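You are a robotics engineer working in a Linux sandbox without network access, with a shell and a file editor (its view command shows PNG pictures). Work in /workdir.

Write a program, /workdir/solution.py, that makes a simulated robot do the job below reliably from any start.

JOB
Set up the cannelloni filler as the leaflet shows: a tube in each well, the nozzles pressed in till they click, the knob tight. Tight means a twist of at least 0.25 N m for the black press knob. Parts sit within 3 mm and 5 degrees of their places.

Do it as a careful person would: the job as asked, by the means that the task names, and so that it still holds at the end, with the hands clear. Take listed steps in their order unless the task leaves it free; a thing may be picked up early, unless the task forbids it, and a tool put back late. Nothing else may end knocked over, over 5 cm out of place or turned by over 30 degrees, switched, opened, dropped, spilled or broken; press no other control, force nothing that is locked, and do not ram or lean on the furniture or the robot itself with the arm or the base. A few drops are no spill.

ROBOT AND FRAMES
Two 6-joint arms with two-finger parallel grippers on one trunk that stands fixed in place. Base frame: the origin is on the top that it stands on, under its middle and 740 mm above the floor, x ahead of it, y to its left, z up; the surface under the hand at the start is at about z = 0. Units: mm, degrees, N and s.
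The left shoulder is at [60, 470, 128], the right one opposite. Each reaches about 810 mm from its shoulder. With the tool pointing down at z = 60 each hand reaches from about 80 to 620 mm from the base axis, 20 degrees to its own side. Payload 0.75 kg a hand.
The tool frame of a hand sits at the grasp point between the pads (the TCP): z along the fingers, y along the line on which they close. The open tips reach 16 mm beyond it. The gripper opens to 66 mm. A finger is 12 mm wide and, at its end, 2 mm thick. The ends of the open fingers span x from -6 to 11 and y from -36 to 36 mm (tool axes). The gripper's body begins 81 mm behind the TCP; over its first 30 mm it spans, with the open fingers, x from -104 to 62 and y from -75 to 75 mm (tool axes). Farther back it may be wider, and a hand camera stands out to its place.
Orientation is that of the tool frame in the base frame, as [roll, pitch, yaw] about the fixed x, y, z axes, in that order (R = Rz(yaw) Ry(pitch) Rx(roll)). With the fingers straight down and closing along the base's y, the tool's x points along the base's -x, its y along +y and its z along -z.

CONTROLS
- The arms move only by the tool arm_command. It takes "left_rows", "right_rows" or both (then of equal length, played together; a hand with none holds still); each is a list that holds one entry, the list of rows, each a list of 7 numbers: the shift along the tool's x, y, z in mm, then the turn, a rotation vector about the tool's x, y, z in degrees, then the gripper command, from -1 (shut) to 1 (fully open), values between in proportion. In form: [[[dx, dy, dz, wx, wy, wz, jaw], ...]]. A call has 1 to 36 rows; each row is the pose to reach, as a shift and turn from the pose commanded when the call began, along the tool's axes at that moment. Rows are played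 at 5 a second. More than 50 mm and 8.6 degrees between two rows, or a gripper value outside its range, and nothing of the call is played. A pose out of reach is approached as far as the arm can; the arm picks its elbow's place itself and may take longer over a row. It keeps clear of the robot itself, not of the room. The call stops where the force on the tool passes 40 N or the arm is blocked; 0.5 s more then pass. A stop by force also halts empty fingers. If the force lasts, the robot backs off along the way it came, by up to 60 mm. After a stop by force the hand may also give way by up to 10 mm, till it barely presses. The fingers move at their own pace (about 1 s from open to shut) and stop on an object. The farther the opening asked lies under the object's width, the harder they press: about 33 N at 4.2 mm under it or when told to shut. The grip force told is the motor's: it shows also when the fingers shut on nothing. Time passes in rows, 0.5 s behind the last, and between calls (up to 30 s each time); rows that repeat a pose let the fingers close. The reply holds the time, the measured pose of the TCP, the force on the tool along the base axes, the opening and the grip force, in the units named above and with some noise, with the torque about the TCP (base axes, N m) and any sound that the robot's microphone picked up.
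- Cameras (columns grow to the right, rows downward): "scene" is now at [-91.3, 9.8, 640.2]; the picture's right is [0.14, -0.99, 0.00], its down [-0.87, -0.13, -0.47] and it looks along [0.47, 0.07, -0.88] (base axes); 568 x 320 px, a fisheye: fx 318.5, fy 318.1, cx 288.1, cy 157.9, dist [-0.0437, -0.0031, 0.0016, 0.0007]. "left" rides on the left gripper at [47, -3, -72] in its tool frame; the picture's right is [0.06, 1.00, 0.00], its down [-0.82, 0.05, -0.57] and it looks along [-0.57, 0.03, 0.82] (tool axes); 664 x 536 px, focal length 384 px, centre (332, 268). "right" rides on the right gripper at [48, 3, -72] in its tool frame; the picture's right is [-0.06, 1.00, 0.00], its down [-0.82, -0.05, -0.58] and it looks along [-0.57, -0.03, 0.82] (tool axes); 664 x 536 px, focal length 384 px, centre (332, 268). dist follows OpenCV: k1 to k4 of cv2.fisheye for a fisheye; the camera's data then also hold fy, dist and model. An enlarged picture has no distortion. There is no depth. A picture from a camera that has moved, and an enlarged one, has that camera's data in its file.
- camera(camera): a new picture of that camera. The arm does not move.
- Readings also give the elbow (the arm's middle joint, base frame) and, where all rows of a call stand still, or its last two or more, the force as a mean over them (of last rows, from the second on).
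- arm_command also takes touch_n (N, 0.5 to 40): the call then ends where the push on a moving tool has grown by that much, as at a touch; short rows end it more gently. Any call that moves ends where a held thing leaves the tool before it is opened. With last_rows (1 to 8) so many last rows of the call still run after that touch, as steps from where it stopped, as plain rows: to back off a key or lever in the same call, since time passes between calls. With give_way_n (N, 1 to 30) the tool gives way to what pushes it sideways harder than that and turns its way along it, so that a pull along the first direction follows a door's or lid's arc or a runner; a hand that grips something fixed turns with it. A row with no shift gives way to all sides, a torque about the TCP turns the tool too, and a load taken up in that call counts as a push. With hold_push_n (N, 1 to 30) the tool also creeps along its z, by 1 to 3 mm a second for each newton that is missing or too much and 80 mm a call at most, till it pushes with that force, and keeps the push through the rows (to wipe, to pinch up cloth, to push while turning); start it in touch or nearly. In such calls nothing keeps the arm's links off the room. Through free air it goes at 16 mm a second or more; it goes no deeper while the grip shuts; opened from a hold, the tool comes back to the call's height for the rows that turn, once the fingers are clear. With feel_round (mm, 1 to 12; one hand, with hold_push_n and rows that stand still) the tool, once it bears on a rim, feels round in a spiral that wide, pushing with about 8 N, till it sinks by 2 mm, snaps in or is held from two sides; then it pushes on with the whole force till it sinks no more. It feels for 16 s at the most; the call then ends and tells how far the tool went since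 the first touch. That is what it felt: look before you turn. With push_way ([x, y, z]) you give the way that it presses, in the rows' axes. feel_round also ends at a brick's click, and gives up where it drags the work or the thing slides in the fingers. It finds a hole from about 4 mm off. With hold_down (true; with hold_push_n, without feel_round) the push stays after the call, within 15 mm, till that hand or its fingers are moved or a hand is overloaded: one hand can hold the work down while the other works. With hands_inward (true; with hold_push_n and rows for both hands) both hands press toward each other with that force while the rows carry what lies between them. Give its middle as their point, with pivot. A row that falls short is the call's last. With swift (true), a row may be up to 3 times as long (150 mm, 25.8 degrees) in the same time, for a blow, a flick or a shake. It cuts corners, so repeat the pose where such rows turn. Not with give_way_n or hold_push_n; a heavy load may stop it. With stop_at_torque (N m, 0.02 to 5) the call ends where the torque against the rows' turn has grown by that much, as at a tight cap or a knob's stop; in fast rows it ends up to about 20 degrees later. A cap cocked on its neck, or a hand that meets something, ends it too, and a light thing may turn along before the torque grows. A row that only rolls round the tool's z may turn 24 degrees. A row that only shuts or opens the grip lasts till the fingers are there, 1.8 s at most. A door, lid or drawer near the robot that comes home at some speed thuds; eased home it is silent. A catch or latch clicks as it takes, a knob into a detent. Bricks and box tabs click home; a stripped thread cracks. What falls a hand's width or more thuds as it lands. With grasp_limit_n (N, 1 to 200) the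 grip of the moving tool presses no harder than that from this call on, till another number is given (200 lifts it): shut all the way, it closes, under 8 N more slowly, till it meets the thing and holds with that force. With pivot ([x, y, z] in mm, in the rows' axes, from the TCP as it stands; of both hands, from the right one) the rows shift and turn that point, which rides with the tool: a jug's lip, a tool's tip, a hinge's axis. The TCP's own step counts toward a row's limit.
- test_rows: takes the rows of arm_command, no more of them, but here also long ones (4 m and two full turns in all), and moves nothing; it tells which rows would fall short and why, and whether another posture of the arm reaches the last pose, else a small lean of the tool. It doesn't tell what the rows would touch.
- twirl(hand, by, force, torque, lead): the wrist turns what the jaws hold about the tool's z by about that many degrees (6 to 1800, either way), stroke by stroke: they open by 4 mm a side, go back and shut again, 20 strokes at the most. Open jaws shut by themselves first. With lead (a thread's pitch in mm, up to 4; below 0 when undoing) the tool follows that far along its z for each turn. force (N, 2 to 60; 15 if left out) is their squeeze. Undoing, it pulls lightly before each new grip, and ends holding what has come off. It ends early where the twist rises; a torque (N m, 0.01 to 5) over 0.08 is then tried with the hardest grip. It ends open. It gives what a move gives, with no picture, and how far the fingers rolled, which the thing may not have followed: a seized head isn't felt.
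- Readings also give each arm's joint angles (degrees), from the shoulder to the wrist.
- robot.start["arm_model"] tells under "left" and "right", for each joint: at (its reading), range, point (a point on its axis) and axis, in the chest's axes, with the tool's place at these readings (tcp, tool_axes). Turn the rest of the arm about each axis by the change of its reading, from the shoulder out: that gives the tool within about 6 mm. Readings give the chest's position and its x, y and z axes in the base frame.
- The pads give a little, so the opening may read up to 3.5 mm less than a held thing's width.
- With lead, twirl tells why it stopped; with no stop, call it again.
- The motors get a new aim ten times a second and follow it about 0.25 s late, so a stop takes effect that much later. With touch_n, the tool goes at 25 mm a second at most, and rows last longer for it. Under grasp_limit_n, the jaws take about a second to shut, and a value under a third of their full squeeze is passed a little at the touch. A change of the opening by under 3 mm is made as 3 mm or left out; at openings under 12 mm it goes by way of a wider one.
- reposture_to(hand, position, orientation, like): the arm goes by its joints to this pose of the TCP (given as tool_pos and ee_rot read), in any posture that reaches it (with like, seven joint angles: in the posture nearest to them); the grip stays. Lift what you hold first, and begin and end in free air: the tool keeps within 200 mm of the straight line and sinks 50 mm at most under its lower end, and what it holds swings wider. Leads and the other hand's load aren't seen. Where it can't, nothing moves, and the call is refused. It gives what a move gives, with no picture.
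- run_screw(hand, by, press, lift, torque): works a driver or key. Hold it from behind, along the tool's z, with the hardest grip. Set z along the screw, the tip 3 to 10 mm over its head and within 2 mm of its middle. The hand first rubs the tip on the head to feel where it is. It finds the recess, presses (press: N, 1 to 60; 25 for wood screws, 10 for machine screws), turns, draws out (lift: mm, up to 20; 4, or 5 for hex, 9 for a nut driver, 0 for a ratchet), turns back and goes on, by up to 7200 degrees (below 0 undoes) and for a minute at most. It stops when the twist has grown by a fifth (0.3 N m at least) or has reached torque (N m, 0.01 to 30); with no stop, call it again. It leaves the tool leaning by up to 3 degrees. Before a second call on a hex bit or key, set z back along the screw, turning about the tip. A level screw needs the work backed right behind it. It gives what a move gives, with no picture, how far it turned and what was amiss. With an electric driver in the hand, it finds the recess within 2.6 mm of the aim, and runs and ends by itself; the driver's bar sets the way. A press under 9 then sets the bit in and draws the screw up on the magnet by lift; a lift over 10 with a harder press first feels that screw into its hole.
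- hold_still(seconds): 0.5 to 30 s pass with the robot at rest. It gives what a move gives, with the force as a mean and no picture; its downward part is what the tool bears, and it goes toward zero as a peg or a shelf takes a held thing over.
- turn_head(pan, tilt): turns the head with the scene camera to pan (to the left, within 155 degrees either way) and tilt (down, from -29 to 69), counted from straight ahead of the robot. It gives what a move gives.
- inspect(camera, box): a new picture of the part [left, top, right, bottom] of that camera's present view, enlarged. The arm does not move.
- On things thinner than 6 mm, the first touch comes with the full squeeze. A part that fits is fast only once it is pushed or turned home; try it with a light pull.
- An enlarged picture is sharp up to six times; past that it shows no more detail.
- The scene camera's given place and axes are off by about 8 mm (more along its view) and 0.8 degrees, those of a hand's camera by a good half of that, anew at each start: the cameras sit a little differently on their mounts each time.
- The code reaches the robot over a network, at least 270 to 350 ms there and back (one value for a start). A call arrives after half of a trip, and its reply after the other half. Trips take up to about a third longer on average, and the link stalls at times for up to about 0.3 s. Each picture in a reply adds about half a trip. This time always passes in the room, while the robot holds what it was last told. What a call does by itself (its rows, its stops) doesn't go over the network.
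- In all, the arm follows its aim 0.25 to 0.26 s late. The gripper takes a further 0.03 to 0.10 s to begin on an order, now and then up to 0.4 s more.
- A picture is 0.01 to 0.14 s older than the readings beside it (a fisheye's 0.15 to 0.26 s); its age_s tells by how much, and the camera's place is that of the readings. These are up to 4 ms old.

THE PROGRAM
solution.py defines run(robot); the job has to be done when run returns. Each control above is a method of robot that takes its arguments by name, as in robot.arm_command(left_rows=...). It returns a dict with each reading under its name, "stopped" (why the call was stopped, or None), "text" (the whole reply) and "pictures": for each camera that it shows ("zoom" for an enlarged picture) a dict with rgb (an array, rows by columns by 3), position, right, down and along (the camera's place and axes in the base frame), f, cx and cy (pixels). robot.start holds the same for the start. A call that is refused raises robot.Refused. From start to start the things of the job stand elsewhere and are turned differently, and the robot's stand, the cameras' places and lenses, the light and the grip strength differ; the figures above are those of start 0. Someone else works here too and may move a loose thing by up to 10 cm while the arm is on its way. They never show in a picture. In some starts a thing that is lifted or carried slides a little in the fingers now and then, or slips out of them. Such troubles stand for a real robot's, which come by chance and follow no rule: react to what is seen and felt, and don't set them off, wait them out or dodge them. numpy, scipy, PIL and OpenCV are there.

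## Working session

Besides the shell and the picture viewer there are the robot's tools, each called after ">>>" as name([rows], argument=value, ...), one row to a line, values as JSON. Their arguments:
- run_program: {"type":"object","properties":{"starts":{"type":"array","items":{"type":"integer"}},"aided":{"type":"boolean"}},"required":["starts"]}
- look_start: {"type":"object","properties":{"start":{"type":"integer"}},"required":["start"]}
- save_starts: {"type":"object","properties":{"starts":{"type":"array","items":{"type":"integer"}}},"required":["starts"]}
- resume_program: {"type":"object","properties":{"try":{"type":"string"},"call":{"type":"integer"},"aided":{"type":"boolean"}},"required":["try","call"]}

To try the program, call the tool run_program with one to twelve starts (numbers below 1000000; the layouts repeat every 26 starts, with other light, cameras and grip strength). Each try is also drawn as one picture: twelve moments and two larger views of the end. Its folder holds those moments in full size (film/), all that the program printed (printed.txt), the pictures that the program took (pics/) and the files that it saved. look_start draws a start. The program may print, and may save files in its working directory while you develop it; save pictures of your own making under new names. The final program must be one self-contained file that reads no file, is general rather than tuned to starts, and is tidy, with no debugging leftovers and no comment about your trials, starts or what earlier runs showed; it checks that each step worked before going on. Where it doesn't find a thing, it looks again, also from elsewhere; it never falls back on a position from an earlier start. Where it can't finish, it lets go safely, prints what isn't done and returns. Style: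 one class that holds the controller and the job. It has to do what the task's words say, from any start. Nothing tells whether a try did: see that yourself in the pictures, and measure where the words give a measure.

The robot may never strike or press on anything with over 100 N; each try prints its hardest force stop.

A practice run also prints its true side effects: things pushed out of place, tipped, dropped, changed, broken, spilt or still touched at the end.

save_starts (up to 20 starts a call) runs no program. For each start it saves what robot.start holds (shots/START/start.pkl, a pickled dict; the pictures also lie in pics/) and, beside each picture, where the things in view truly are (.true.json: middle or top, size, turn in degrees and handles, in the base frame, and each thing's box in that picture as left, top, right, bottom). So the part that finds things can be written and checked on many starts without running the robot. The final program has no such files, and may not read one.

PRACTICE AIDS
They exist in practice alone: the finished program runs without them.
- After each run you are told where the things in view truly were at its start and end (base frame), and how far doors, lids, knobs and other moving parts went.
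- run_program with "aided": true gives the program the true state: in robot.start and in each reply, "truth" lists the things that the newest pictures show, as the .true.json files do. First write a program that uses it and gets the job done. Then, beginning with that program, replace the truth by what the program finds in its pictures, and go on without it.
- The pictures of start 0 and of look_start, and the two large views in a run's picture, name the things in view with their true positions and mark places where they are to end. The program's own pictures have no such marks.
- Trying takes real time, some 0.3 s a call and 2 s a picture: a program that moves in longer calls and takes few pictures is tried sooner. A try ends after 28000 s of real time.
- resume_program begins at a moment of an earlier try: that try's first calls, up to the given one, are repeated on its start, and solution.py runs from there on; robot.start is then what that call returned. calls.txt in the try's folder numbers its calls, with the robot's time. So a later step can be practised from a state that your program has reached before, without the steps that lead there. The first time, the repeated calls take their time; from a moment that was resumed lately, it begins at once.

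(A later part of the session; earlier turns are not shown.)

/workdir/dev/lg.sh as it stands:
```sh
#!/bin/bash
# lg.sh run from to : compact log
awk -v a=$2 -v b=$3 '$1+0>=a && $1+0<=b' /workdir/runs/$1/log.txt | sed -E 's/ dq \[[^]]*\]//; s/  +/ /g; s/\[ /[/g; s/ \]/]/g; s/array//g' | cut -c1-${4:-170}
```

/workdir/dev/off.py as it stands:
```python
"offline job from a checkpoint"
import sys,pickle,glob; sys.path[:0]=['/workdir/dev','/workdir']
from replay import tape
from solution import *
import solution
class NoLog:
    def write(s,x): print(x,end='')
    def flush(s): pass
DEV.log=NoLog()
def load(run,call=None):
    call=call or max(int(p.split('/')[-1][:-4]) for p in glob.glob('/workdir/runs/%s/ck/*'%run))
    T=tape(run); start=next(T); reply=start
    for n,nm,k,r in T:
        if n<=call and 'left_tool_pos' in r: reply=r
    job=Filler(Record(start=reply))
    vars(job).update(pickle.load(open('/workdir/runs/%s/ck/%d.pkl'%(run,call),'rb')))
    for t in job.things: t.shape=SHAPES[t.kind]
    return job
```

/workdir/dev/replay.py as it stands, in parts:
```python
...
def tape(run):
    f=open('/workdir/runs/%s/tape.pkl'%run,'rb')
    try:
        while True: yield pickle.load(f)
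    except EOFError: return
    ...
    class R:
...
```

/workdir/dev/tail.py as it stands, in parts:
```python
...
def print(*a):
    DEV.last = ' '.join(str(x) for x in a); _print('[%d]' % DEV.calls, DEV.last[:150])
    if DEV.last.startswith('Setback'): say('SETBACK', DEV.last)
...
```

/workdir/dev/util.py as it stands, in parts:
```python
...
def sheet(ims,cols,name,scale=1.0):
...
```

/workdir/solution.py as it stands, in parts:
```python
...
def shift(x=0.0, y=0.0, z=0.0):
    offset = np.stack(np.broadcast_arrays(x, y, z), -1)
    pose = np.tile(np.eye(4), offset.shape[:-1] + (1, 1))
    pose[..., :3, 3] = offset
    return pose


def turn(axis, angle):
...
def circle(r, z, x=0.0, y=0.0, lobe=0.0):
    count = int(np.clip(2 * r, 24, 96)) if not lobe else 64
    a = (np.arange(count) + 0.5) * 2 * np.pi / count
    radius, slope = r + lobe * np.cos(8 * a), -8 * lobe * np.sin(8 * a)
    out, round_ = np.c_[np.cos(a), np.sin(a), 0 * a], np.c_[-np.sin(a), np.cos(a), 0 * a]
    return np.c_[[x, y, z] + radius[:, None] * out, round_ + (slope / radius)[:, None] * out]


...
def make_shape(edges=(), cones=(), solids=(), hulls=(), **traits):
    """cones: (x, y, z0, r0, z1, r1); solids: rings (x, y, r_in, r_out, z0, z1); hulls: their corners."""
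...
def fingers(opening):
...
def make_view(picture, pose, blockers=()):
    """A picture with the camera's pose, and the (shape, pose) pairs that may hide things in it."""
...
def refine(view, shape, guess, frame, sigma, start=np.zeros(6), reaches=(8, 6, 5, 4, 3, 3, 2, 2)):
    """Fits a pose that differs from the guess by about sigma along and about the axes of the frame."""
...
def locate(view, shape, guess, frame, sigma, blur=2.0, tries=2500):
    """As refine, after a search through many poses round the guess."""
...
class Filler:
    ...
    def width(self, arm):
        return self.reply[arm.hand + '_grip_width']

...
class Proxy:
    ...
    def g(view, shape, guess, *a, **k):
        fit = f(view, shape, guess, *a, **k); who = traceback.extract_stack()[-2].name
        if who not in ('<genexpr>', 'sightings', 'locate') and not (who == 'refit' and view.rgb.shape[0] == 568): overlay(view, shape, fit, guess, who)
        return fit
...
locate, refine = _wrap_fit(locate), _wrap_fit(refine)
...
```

```bash
cd /workdir && grep -E '>>|TRUE|TEXT' runs/018_start10/log.txt | sed -E 's/ dq \[[^]]*\]//; s/  +/ /g; s/\[ /[/g; s/ \]/]/g; s/array//g' | cut -c1-330
```

```text
263 TRUE [{'name': 'cannelloni tube', 'centre': [250.0, 121.0, 45.0], 'size': [28.0, 27.0, 90.0], 'yaw': 70.0, 'tilt': 0, 'foot_top_z': [0.0, 90.0]}, {'name': 'cannelloni tube', 'centre': [408.0, 51.0, 45.0], 'size': [28.0, 27.0, 90.0], 'yaw': -21.0, 'tilt': 0, 'foot_top_z': [0.0, 90.0]}, {'name': 'cannelloni tube', 'centre': [3
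264 >> -4 foot [0.3 -0.3 17.1] tilt 1.5 q6 -146.1 lag -0.1 T -0.01 F [0.7, 1.1, 3.3] None 41.0
265 TRUE [{'name': 'cannelloni tube', 'centre': [250.0, 121.0, 45.0], 'size': [28.0, 27.0, 90.0], 'yaw': 70.0, 'tilt': 0, 'foot_top_z': [0.0, 90.0]}, {'name': 'cannelloni tube', 'centre': [408.0, 51.0, 45.0], 'size': [28.0, 27.0, 90.0], 'yaw': -21.0, 'tilt': 0, 'foot_top_z': [0.0, 90.0]}, {'name': 'cannelloni tube', 'centre': [3
266 >> -8 foot [0.5 -0.4 16.] tilt 1.7 q6 -146.1 lag 0.0 T -0.02 F [0.3, 0.6, 7.1] None 41.0
267 TRUE [{'name': 'cannelloni tube', 'centre': [250.0, 121.0, 45.0], 'size': [28.0, 27.0, 90.0], 'yaw': 70.0, 'tilt': 0, 'foot_top_z': [0.0, 90.0]}, {'name': 'cannelloni tube', 'centre': [408.0, 51.0, 45.0], 'size': [28.0, 27.0, 90.0], 'yaw': -21.0, 'tilt': 0, 'foot_top_z': [0.0, 90.0]}, {'name': 'cannelloni tube', 'centre': [3
268 >> -11 foot [0.5 -0.4 15.9] tilt 1.7 q6 -145.9 lag 0.1 T -0.03 F [-4.3, -5.4, 8.0] None 41.0
269 TRUE [{'name': 'cannelloni tube', 'centre': [250.0, 121.0, 45.0], 'size': [28.0, 27.0, 90.0], 'yaw': 70.0, 'tilt': 0, 'foot_top_z': [0.0, 90.0]}, {'name': 'cannelloni tube', 'centre': [408.0, 51.0, 45.0], 'size': [28.0, 27.0, 90.0], 'yaw': -21.0, 'tilt': 0, 'foot_top_z': [0.0, 90.0]}, {'name': 'cannelloni tube', 'centre': [3
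270 >> -14 foot [0.9 -0.2 15.6] tilt 1.6 q6 -145.9 lag 0.1 T 0.03 F [3.7, 2.9, 16.7] None 41.0
271 TRUE [{'name': 'cannelloni tube', 'centre': [250.0, 121.0, 45.0], 'size': [28.0, 27.0, 90.0], 'yaw': 70.0, 'tilt': 0, 'foot_top_z': [0.0, 90.0]}, {'name': 'cannelloni tube', 'centre': [408.0, 51.0, 45.0], 'size': [28.0, 27.0, 90.0], 'yaw': -21.0, 'tilt': 0, 'foot_top_z': [0.0, 90.0]}, {'name': 'cannelloni tube', 'centre': [3
272 >> -17 foot [0.9 -0.1 15.5] tilt 1.7 q6 -145.9 lag 0.2 T -0.03 F [-0.7, -2.3, 14.0] None 40.8
273 TRUE [{'name': 'cannelloni tube', 'centre': [250.0, 121.0, 45.0], 'size': [28.0, 27.0, 90.0], 'yaw': 70.0, 'tilt': 0, 'foot_top_z': [0.0, 90.0]}, {'name': 'cannelloni tube', 'centre': [408.0, 51.0, 45.0], 'size': [28.0, 27.0, 90.0], 'yaw': -21.0, 'tilt': 0, 'foot_top_z': [0.0, 90.0]}, {'name': 'cannelloni tube', 'centre': [3
274 >> turn foot [-0.1 -2. 5.3] tilt 4.1 q6 -46.5 lag -0.4 T 0.06 F [-5.8, -8.3, 5.3] None 38.5
275 >> turn foot [-0.6 -0.4 0.8] tilt 4.5 q6 53.3 lag -0.6 T 0.01 F [-3.2, -3.2, 0.0] None 38.2
276 >> turn foot [-0.9 -0.8 0.5] tilt 3.9 q6 153.5 lag -0.4 T 0.04 F [1.4, 2.1, 3.2] None 38.2
277 TRUE [{'name': 'cannelloni tube', 'centre': [250.0, 121.0, 45.0], 'size': [28.0, 27.0, 90.0], 'yaw': 70.0, 'tilt': 0, 'foot_top_z': [0.0, 90.0]}, {'name': 'cannelloni tube', 'centre': [408.0, 51.0, 45.0], 'size': [28.0, 27.0, 90.0], 'yaw': -21.0, 'tilt': 0, 'foot_top_z': [0.0, 90.0]}, {'name': 'cannelloni tube', 'centre': [3
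278 >> open foot [-0.8 -1. 0.5] tilt 4.0 q6 153.9 lag -0.0 T 0.03 F [-2.3, -1.7, 0.3] None 52.2
279 TRUE [{'name': 'cannelloni tube', 'centre': [250.0, 121.0, 45.0], 'size': [28.0, 27.0, 90.0], 'yaw': 70.0, 'tilt': 0, 'foot_top_z': [0.0, 90.0]}, {'name': 'cannelloni tube', 'centre': [408.0, 51.0, 45.0], 'size': [28.0, 27.0, 90.0], 'yaw': -21.0, 'tilt': 0, 'foot_top_z': [0.0, 90.0]}, {'name': 'cannelloni tube', 'centre': [3
293 TEXT arm_command stopped in row 4 (right hand): the held thing left the tool; the commanded pose is now the measured one stopped in row 4 (right hand): the held thing left the tool; the commanded pose is now the measured one
```

```bash
cd /workdir && grep -E 'TRUE' runs/018_start10/log.txt | python -c "
import sys,ast
for l in sys.stdin:
    n=l.split()[0]; t=ast.literal_eval(l[l.index('['):])
    print(n,[x for x in t if 'knob' in x['name']])
"; bash dev/lg.sh 018_start10 277 312 200 | grep -v TRUE
```

```text
263 [{'name': 'black press knob', 'centre': [327.0, -90.0, 216.0], 'size': [42.0, 42.0, 19.0], 'yaw': -60.0, 'tilt': 1, 'foot_top_z': [206.0, 225.0]}]
265 [{'name': 'black press knob', 'centre': [328.0, -90.0, 208.0], 'size': [42.0, 42.0, 19.0], 'yaw': -60.0, 'tilt': 1, 'foot_top_z': [198.0, 219.0]}]
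267 [{'name': 'black press knob', 'centre': [328.0, -90.0, 208.0], 'size': [42.0, 42.0, 19.0], 'yaw': -60.0, 'tilt': 2, 'foot_top_z': [197.0, 218.0]}]
269 [{'name': 'black press knob', 'centre': [328.0, -90.0, 208.0], 'size': [42.0, 42.0, 19.0], 'yaw': -60.0, 'tilt': 2, 'foot_top_z': [197.0, 218.0]}]
271 [{'name': 'black press knob', 'centre': [328.0, -90.0, 207.0], 'size': [42.0, 42.0, 19.0], 'yaw': -60.0, 'tilt': 3, 'foot_top_z': [197.0, 218.0]}]
273 [{'name': 'black press knob', 'centre': [328.0, -89.0, 207.0], 'size': [42.0, 42.0, 19.0], 'yaw': -60.0, 'tilt': 3, 'foot_top_z': [197.0, 218.0]}]
277 [{'name': 'black press knob', 'centre': [325.0, -90.0, 196.0], 'size': [42.0, 42.0, 19.0], 'yaw': 17.0, 'tilt': 0, 'foot_top_z': [187.0, 206.0]}]
279 [{'name': 'black press knob', 'centre': [325.0, -90.0, 196.0], 'size': [42.0, 42.0, 19.0], 'yaw': 17.0, 'tilt': 0, 'foot_top_z': [187.0, 206.0]}]
278 _screw/set_jaws r 3 pad [326.3 -87.2 191.3] err [-1.9 0.1 -1.5] F [-2.3 -1.7 0.3] w 52.2 0.1
278 >> open foot [-0.8 -1. 0.5] tilt 4.0 q6 153.9 lag -0.0 T 0.03 F [-2.3, -1.7, 0.3] None 52.2
279 _screw/roll r 1 pad [326.3 -87.2 191.3] err [-4. 1.6 -1.5] F [-2.3 -1.7 0.3] w 52.2 0.1
279 SETBACK Setback: row 1 steps farther than a row can; nothing moved.
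279 RECOVER Setback: row 1 steps farther than a row can; nothing moved.
280 back_off/set_jaws r 3 pad [326.3 -87.2 191.3] err [0. 0. 0.] F [-1.7 -2.1 -0.7] w 61.2 0.0
281 back_off/glide r 8 pad [328.1 -85.3 236.4] err [-0.1 -0.7 0.2] F [-7.1 -9.6 -5.5] w 61.2 0.0
282 park/cross r 17 pad [382. -421. 288.4] err [0.7 0.6 -0.9] F [7.4 0.7 4.] w 61.2 0.1
285 SURVEY bas[326 -91 20] lea[543 -92 0] blo[264 -291 18] tub[391 354 45] tub[253 121 45] tub[412 49 47] tub[112 87 45] tub[261 182 45] tub[452 -22 47] kno[326 -91 190]
285 ADVANCE knob cpu 3 wall 110
285 PLAN knob 0.1s ('right', ([325.2, -91.7, 180.5]), 'tilt 0', 'cost 5.9', 'slot', ([0., 0., 180.]))
286 travel/cross r 11 pad [324.7 -91.7 234.8] err [-1.1 -0.7 -0.3] F [-5.7 -8.9 -5.3] w 56.2 0.2
287 fit refit knob share 0.77 n 85 [1.3 1.7 3.2 0.6 -0.4 16.3]
288 pick/glide r 4 pad [328. -88.6 219.5] err [2.3 1.4 0.2] F [8.5 10.5 4.4] w 56.2 0.0
289 pick/glide r 7 pad [324.2 -90.7 192.7] err [-0.8 0.4 -0.7] F [6.8 10.6 3.3] w 56.2 0.1
290 pick/set_jaws r 3 pad [324. -91.8 192.8] err [-0.2 -1. 0.1] F [-1.6 -2. -3.7] w 38.5 18.9
291 lift/glide r 6 pad [323.2 -92.1 197.9] err [-0.9 -1.4 -19.] F [-6.9 -9.6 -26.6] w 38.5 18.2
292 fit measure_grip knob share 0.30 n 31 [-0.1 -0.1 0.5 -0.2 0.2 -0.4]
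292 fit measure_grip knob share 0.58 n 60 [-1.6 -0.5 3.6 -0.6 -5.2 -6.]
292 fit measure_grip knob share 0.77 n 80 [-2.3 -0.6 5.3 -1.9 -7.1 -12.1]
293 TEXT arm_command stopped in row 4 (right hand): the held thing left the tool; the commanded pose is now the measured one stopped in row 4 (right hand): the held thing left the tool; the commanded 
293 travel/cross r 30 pad [322.8 -91.5 233.3] err [0. 0. 0.] F [1.6 3. 2.8] w 0.0 0.2
293 SETBACK Setback: the right arm was stopped: stopped in row 4 (right hand): the held thing left the tool; the commanded pose is now the measured one.
293 RECOVER Setback: the right arm was stopped: stopped in row 4 (right hand): the held thing left the tool; the commanded pose is now the measured one.
294 park/cross r 11 pad [382.3 -420.5 288.2] err [1. 1.1 -1.] F [6.4 0.6 4.1] w 0.0 3.3
295 restate right [9.0, -4.7, 0.0, 81.9, -0.3, 103.1, 9.1]
298 SURVEY bas[326 -91 20] lea[543 -92 0] blo[264 -291 18] tub[391 354 45] tub[253 121 45] tub[412 49 47] tub[112 87 45] tub[261 182 45] tub[452 -22 47] kno[513 -133 9]
298 ADVANCE knob cpu 5 wall 145
298 PLAN knob 0.1s ('right', ([512.5, -133.4, -0.]), 'tilt 0', 'cost 5.8', 'slot', ([0., 0., 180.]))
299 travel/cross r 22 pad [514.3 -135. 54.9] err [0. 0.2 0.4] F [-9.5 -7.8 -1.5] w 55.5 0.0
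300 fit refit knob share 0.07 n 8 [7.2 1.8 -0.2 0. 0. 2.4]
300 SETBACK Setback: the knob is not where it was.
300 RECOVER Setback: the knob is not where it was.
301 park/cross r 22 pad [381.3 -421.6 289.5] err [-0. -0. 0.2] F [7.5 1.5 3.7] w 55.5 0.1
304 SURVEY bas[326 -91 20] lea[543 -92 0] blo[264 -291 18] tub[391 354 45] tub[253 121 45] tub[412 49 47] tub[112 87 45] tub[261 182 45] tub[452 -22 47] kno[513 -133 9]
304 ADVANCE knob cpu 7 wall 157
304 PLAN knob 0.1s ('right', ([512.6, -133.4, -0.]), 'tilt 0', 'cost 5.8', 'slot', ([0., 0., 180.]))
305 travel/cross r 22 pad [514.2 -135.2 54.9] err [-0.1 0. 0.4] F [-9.1 -6.2 -0.8] w 55.5 0.1
306 fit refit knob share 0.11 n 12 [7.5 -2.1 -0.2 0. 0.2 6.6]
306 SETBACK Setback: the knob is not where it was.
306 RECOVER Setback: the knob is not where it was.
307 back_off/set_jaws r 3 pad [514.7 -134.8 54.8] err [0.5 0.4 -0.1] F [-11.7 -8.3 -1.3] w 64.5 0.0
308 back_off/glide r 7 pad [513.2 -134.6 99.6] err [-1.3 0.2 -0.2] F [-12.3 -9.7 -3.3] w 64.5 0.2
309 park/cross r 22 pad [381.8 -421.9 288.8] err [0.4 -0.4 -0.5] F [7.7 1.4 3.1] w 64.5 0.1
312 SURVEY bas[326 -91 20] lea[543 -92 0] blo[264 -291 18] tub[391 354 45] tub[253 121 45] tub[412 49 47] tub[112 87 45] tub[261 182 45] tub[452 -22 47] kno[513 -133 9]
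312 ADVANCE knob cpu 9 wall 174
312 PLAN knob 0.1s ('right', ([512.6, -133.4, -0.]), 'tilt 0', 'cost 5.8', 'slot', ([0., 0., 180.]))
```

```bash
cd /workdir && cat dev/util.py dev/replay.py | head -70; grep -n "PLAN\|measure_anchor" runs/015_start10/log.txt | tail -22 | cut -c1-130; ls runs/015_start10/ov | tail -22
```

```text
import numpy as np, cv2, pickle, glob, json
from PIL import Image
np.set_printoptions(precision=2,suppress=True,linewidth=200)
def sheet(ims,cols,name,scale=1.0):
    ims=[cv2.resize(i,None,fx=scale,fy=scale,interpolation=cv2.INTER_AREA if scale<1 else cv2.INTER_CUBIC) if scale!=1 else i for i in ims]
    H=max(i.shape[0] for i in ims);W=max(i.shape[1] for i in ims)
    rows=(len(ims)+cols-1)//cols
    out=np.zeros((H*rows,W*cols,3),np.uint8)
    for k,i in enumerate(ims):
        if i.ndim==2: i=np.dstack([i]*3)
        out[k//cols*H:k//cols*H+i.shape[0],k%cols*W:k%cols*W+i.shape[1]]=i
    Image.fromarray(out).save('/workdir/v/'+name+'.png')
def load(run): return pickle.load(open(glob.glob(f'/workdir/runs/{run:03d}_*')[0]+'/log.pkl','rb'))
"replay.py run_dir [upto]: runs the current dev build against the recorded replies, in /tmp/replay"
import sys,pickle,os,shutil
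def tape(run):
    f=open('/workdir/runs/%s/tape.pkl'%run,'rb')
    try:
        while True: yield pickle.load(f)
    except EOFError: return
if __name__=='__main__':
    T=tape(sys.argv[1])
    class R:
        start=next(T);Refused=type('Refused',(Exception,),{})
        def __getattr__(s,name):
            def call(**kw):
                n,nm,k,r=next(T)
                if nm!=name or (len(sys.argv)>2 and n>int(sys.argv[2])): print('diverged/ended at',n,nm,name);sys.stdout.flush();os._exit(0)
                return r
            return call
    shutil.rmtree('/tmp/replay',ignore_errors=True);os.makedirs('/tmp/replay');os.chdir('/tmp/replay');sys.path.insert(0,'/workdir')
    import solution;solution.run(R())
129:100   fit measure_anchor disc share 0.95 n 188 [-1.  -0.1 -0.6  0.  -0.   0.6]
131:100 PLAN nozzle 0.2s ('right', array([   8.5, -268.8,    5.5]), 'tilt 33', 'cost 7.7', 'slot', array([-50.,   0., -20.]))
142:112   fit measure_anchor disc share 0.96 n 157 [-0.3 -0.   0.6 -0.1  0.   0. ]
155:122   fit measure_anchor disc share 0.97 n 149 [ 0.7 -0.8 -0.6 -0.   0.   0.4]
157:122 PLAN nozzle 0.2s ('right', array([  93.5, -125.2,    4.7]), 'tilt 45', 'cost 8.2', 'slot', array([-25. , -43.3, -20. ]))
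167:133   fit measure_anchor disc share 0.97 n 189 [ 1.2 -0.3 -0.4  0.  -0.   0.1]
180:143   fit measure_anchor disc share 0.97 n 153 [ 1.1  0.  -0.3  0.   0.   1.8]
182:143 PLAN nozzle 0.2s ('right', array([ 325.5, -236.9,    5.4]), 'tilt 33', 'cost 8.4', 'slot', array([-25. ,  43.3, -20. ]))
192:152   fit measure_anchor disc share 0.96 n 157 [ 0.2  0.3 -0.2  0.   0.   0.2]
207:164   fit measure_anchor disc share 0.92 n 119 [-0.1  0.1 -0.3  0.1  0.1 -2.4]
209:164 PLAN nozzle 0.1s ('right', array([ 126.9, -257.4,    5.5]), 'tilt 45', 'cost 11.1', 'slot', array([ 25. ,  43.3, -20. ]))
219:173   fit measure_anchor disc share 0.97 n 151 [-0.  -0.1 -0.1 -0.2 -0.  -0.3]
233:184   fit measure_anchor disc share 0.97 n 155 [ 0.1 -0.1 -0.8 -0.1 -0.1  4. ]
235:184 PLAN nozzle 0.1s ('right', array([ 295.3, -430.8,    5.5]), 'tilt 39', 'cost 14.4', 'slot', array([ 50.,   0., -20.]))
246:196   fit measure_anchor disc share 1.00 n 96 [ 0.6  0.  -0.3 -0.  -0.  -0. ]
259:206   fit measure_anchor disc share 0.96 n 94 [-0.2  0.  -0.7 -0.2  0.  -0. ]
261:206 PLAN barrel 0.2s ('right', array([ 234.7, -539.9,   -0.3]), 'tilt 10', 'cost 8.1', 'slot', array([0., 0., 8.]))
272:217   fit measure_anchor disc share 0.91 n 127 [ 0.1  0.  -0.3 -0.2  0.   0. ]
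283:226 PLAN piston 0.2s ('right', array([ 445.9, -274.5,    0.3]), 'tilt 25', 'cost 7.2', 'slot', array([  0.,   0., 140.]))
294:237   fit measure_anchor base share 0.00 n 0 [0. 0. 0. 0. 0. 0.]
308:248 PLAN knob 0.1s ('right', array([ 517. , -455.4,    0. ]), 'tilt 0', 'cost 8.3', 'slot', array([  0.,   0., 180.]))
323:259   fit measure_anchor base share 0.00 n 0 [0. 0. 0. 0. 0. 0.]
209_73_refit_barrel.jpg
214_74_measure_grip_barrel.jpg
214_75_measure_grip_barrel.jpg
217_76_measure_grip_barrel.jpg
217_77_measure_anchor_disc.jpg
223_78_measure_grip_barrel.jpg
226_79_check_barrel.jpg
229_80_refit_piston.jpg
235_81_measure_grip_piston.jpg
237_82_measure_grip_piston.jpg
237_83_measure_anchor_base.jpg
245_84_measure_grip_piston.jpg
245_85_measure_grip_piston.jpg
248_86_check_piston.jpg
250_87_refit_knob.jpg
256_88_measure_grip_knob.jpg
256_89_measure_grip_knob.jpg
256_90_measure_grip_knob.jpg
259_91_measure_grip_knob.jpg
259_92_measure_grip_knob.jpg
259_93_measure_grip_knob.jpg
259_94_measure_anchor_base.jpg
```

```bash
cd /workdir && grep -n "PLAN sleeve\|PLAN disc" runs/015_start10/log.txt runs/015_start0/log.txt | cut -c1-150; python - <<'E'
import sys,glob; sys.path.insert(0,'/workdir/dev')
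from util import *
d='/workdir/runs/015_start10/'
fs=sorted(glob.glob(d+'ov/*check_sleeve*'))+sorted(glob.glob(d+'ov/*check_disc*'))+sorted(glob.glob(d+'ov/226*'))+sorted(glob.glob(d+'ov/237_82*'))+sorted(glob.glob(d+'ov/248_86*'))
ims=[np.array(Image.open(f).convert('RGB')) for f in fs]
k=np.array(Image.open('/workdir/runs/017_start10/pics/299_right.png').convert('RGB'))[110:330,220:480]
ims.append(cv2.resize((255*(k/255.)**.5).astype(np.uint8),None,fx=2.4,fy=2.4,interpolation=cv2.INTER_CUBIC))
sheet(ims,3,'ov',0.85)
E
```

```text
runs/015_start10/log.txt:54: 36 PLAN sleeve 0.1s ('right', array([ 167.8, -179.9,   -0.1]), 'tilt 45', 'cost 6.5', 'slot', array([ 0.,  0., 14.]))
runs/015_start10/log.txt:79: 57 PLAN disc 0.1s ('left', array([418. , 209.8,   0.1]), 'tilt 30', 'cost 8.6', 'slot', array([  0.,   0., 110.]))
runs/015_start0/log.txt:54: 37 PLAN sleeve 0.1s ('right', array([157.1, -35.9,  -0.2]), 'tilt 45', 'cost 6.5', 'slot', array([ 0.,  0., 14.]))
runs/015_start0/log.txt:80: 59 PLAN disc 0.1s ('left', array([405.1, 295.9,   0.4]), 'tilt 30', 'cost 9.8', 'slot', array([  0.,   0., 110.]))
```

View /workdir/v/ov.png

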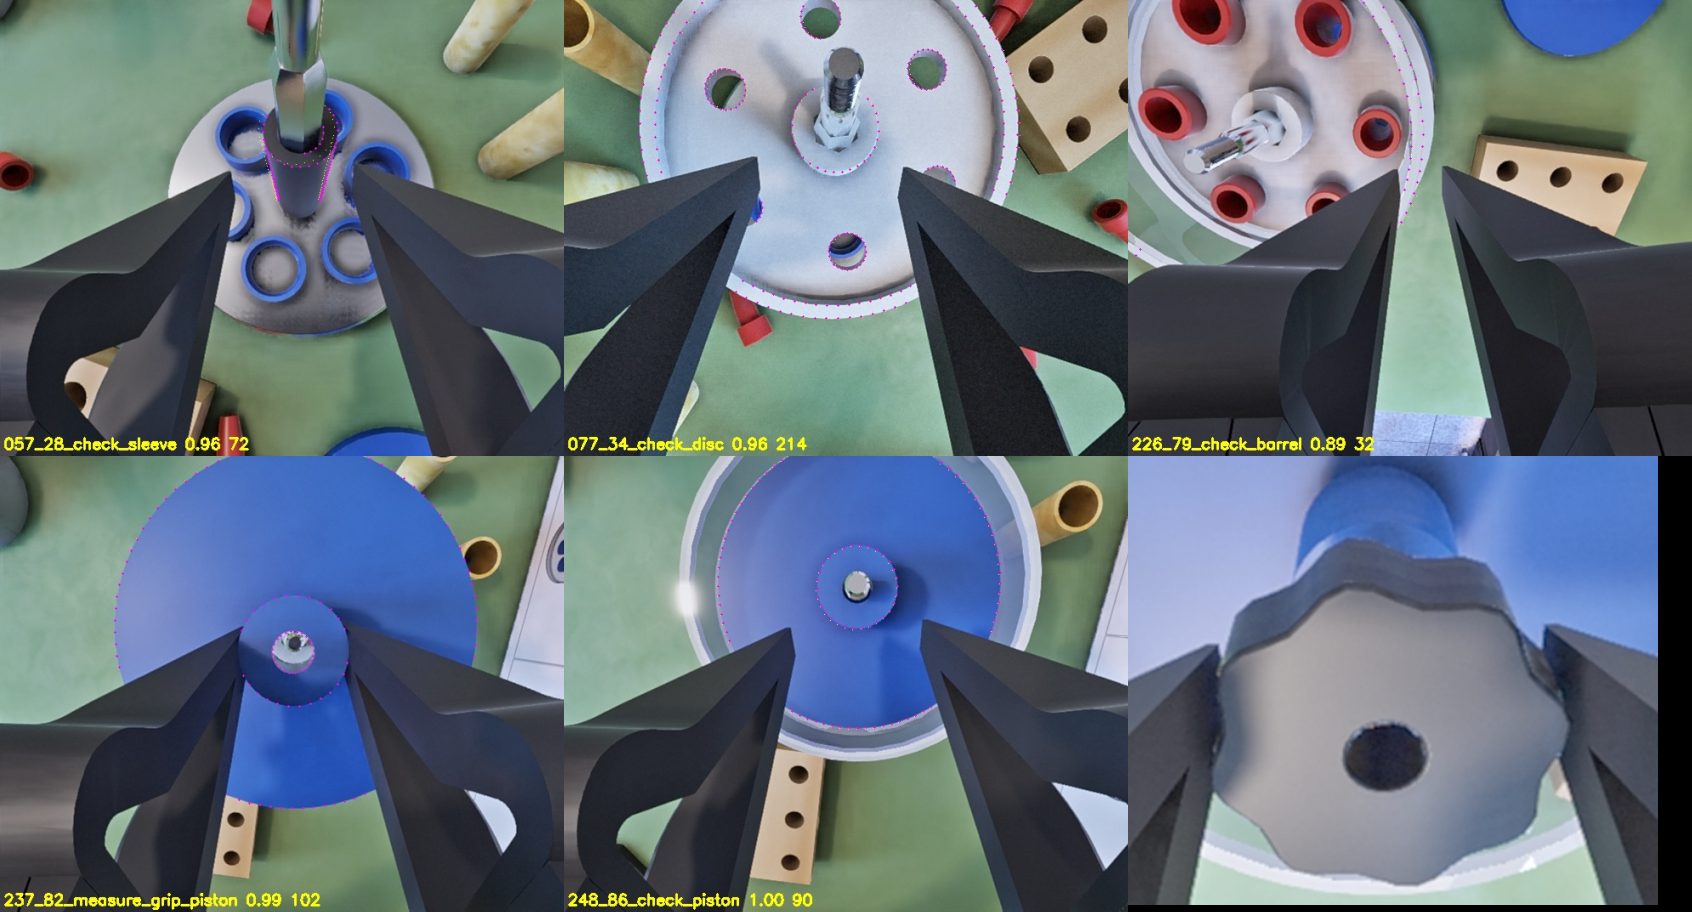

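```bash
cd /workdir && cat > /tmp/k.py <<'E'
import sys; sys.path.insert(0,'/workdir/dev')
from off import *
from util import sheet
import solution
L=solution.locate.__closure__[0].cell_contents; R=solution.refine.__closure__[0].cell_contents
solution.refine=R
views=[]
for run in ('017_start10','018_start10'):
    job=load(run,248); arm=job.arms[1]; T=tape(run); next(T)
    for n,nm,k,r in T:
        if 'left_tool_pos' in r: job.reply=r
        if nm=='camera' and n<280:
            kn=[t for t in r['truth'] if 'knob' in t['name']]
            if not kn: continue
            tool=job.tool(arm); v=make_view(r['pictures']['right'],tool@arm.mount,[(fingers(job.width(arm)),tool)])
            views.append((run,n,v,kn[0],tool))
views=[v for v in views if v[1] in (250,255,258,268,273,277,279)]
def knob(r,lobe,z0,hole): return make_shape([circle(r,19,lobe=lobe),circle(r,z0,lobe=lobe),circle(hole,19)],[],[(0,0,hole,r-0.2,z0,19)])
fits=[]
for run,n,v,t,tool in views:
    s=knob(19.8,1.1,6,4.6); g=shift(*t['centre'])@shift(z=-9.5)
    f=max((L(v,s,g@turn(Z,a),g@shift(z=19),[1.5,1.5,1.5,1.5,1.5,6],1.0,1500) for a in (0,15,30)),key=lambda f:f.merit); fits.append(f.pose)
    print(run,n,'%.2f'%f.share,f.count,f.change)
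def score(*p):
    s=knob(*p); return np.mean([R(v[2],s,g,g@shift(z=19),[1,1,0.3,1,1,3],reaches=(4,3,2,2)).share for v,g in zip(views,fits)])
for z0 in (2,3,4,5,6,7,8): print('z0',z0,'%.3f'%score(19.8,1.1,z0,4.6))
for r in (19.4,19.6,19.8,20,20.2): print('r',r,['%.3f'%score(r,l,6,4.6) for l in (0.8,0.95,1.1,1.25,1.4)])
for h in (4.2,4.4,4.6,4.8,5,5.2): print('hole',h,'%.3f'%score(19.8,1.1,6,h))
E
python /tmp/k.py
```

```text
[0] 017_start10 250 0.92 102 [ 1.54 -0.71 -1.21 -0.3  -1.2   3.1 ]
[0] 017_start10 255 0.78 84 [ 1.79 -1.62 -0.96 -0.18 -1.41  4.27]
[0] 017_start10 258 0.81 88 [-0.25 -0.74 -0.27  1.36 -1.65  4.57]
[0] 017_start10 268 0.89 96 [ 1.14 -1.25 -1.11 -5.66  1.34  2.68]
[0] 017_start10 273 0.90 99 [ 1.01  0.79 -1.71 -0.03 -0.03  3.65]
[0] 017_start10 277 0.93 80 [ 1.24 -1.41 -1.28  0.47  0.21  4.65]
[0] 017_start10 279 0.93 80 [ 1.22 -1.44 -1.28  0.71  0.03  4.67]
[0] 018_start10 250 0.92 102 [ 1.54 -0.71 -1.21 -0.3  -1.2   3.1 ]
[0] 018_start10 258 0.79 84 [ 1.46 -1.47 -0.67  2.18 -0.82  2.95]
[0] 018_start10 273 0.82 88 [ 0.01 -1.41 -0.37  0.16  0.19 -0.81]
[0] 018_start10 277 0.88 93 [ 0.81 -1.78 -0.71  1.38 -0.43  1.58]
[0] 018_start10 279 0.85 94 [ 0.82 -1.77 -1.05 -0.11 -0.22  1.67]
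[0] z0 2 0.754
[0] z0 3 0.784
[0] z0 4 0.827
[0] z0 5 0.869
[0] z0 6 0.860
[0] z0 7 0.827
[0] z0 8 0.786
[0] r 19.4 ['0.739', '0.825', '0.853', '0.804', '0.737']
[0] r 19.6 ['0.791', '0.851', '0.863', '0.855', '0.804']
[0] r 19.8 ['0.806', '0.855', '0.860', '0.864', '0.800']
[0] r 20 ['0.788', '0.841', '0.858', '0.850', '0.775']
[0] r 20.2 ['0.740', '0.797', '0.820', '0.801', '0.732']
[0] hole 4.2 0.801
[0] hole 4.4 0.827
[0] hole 4.6 0.860
[0] hole 4.8 0.854
[0] hole 5 0.827
[0] hole 5.2 0.788
```

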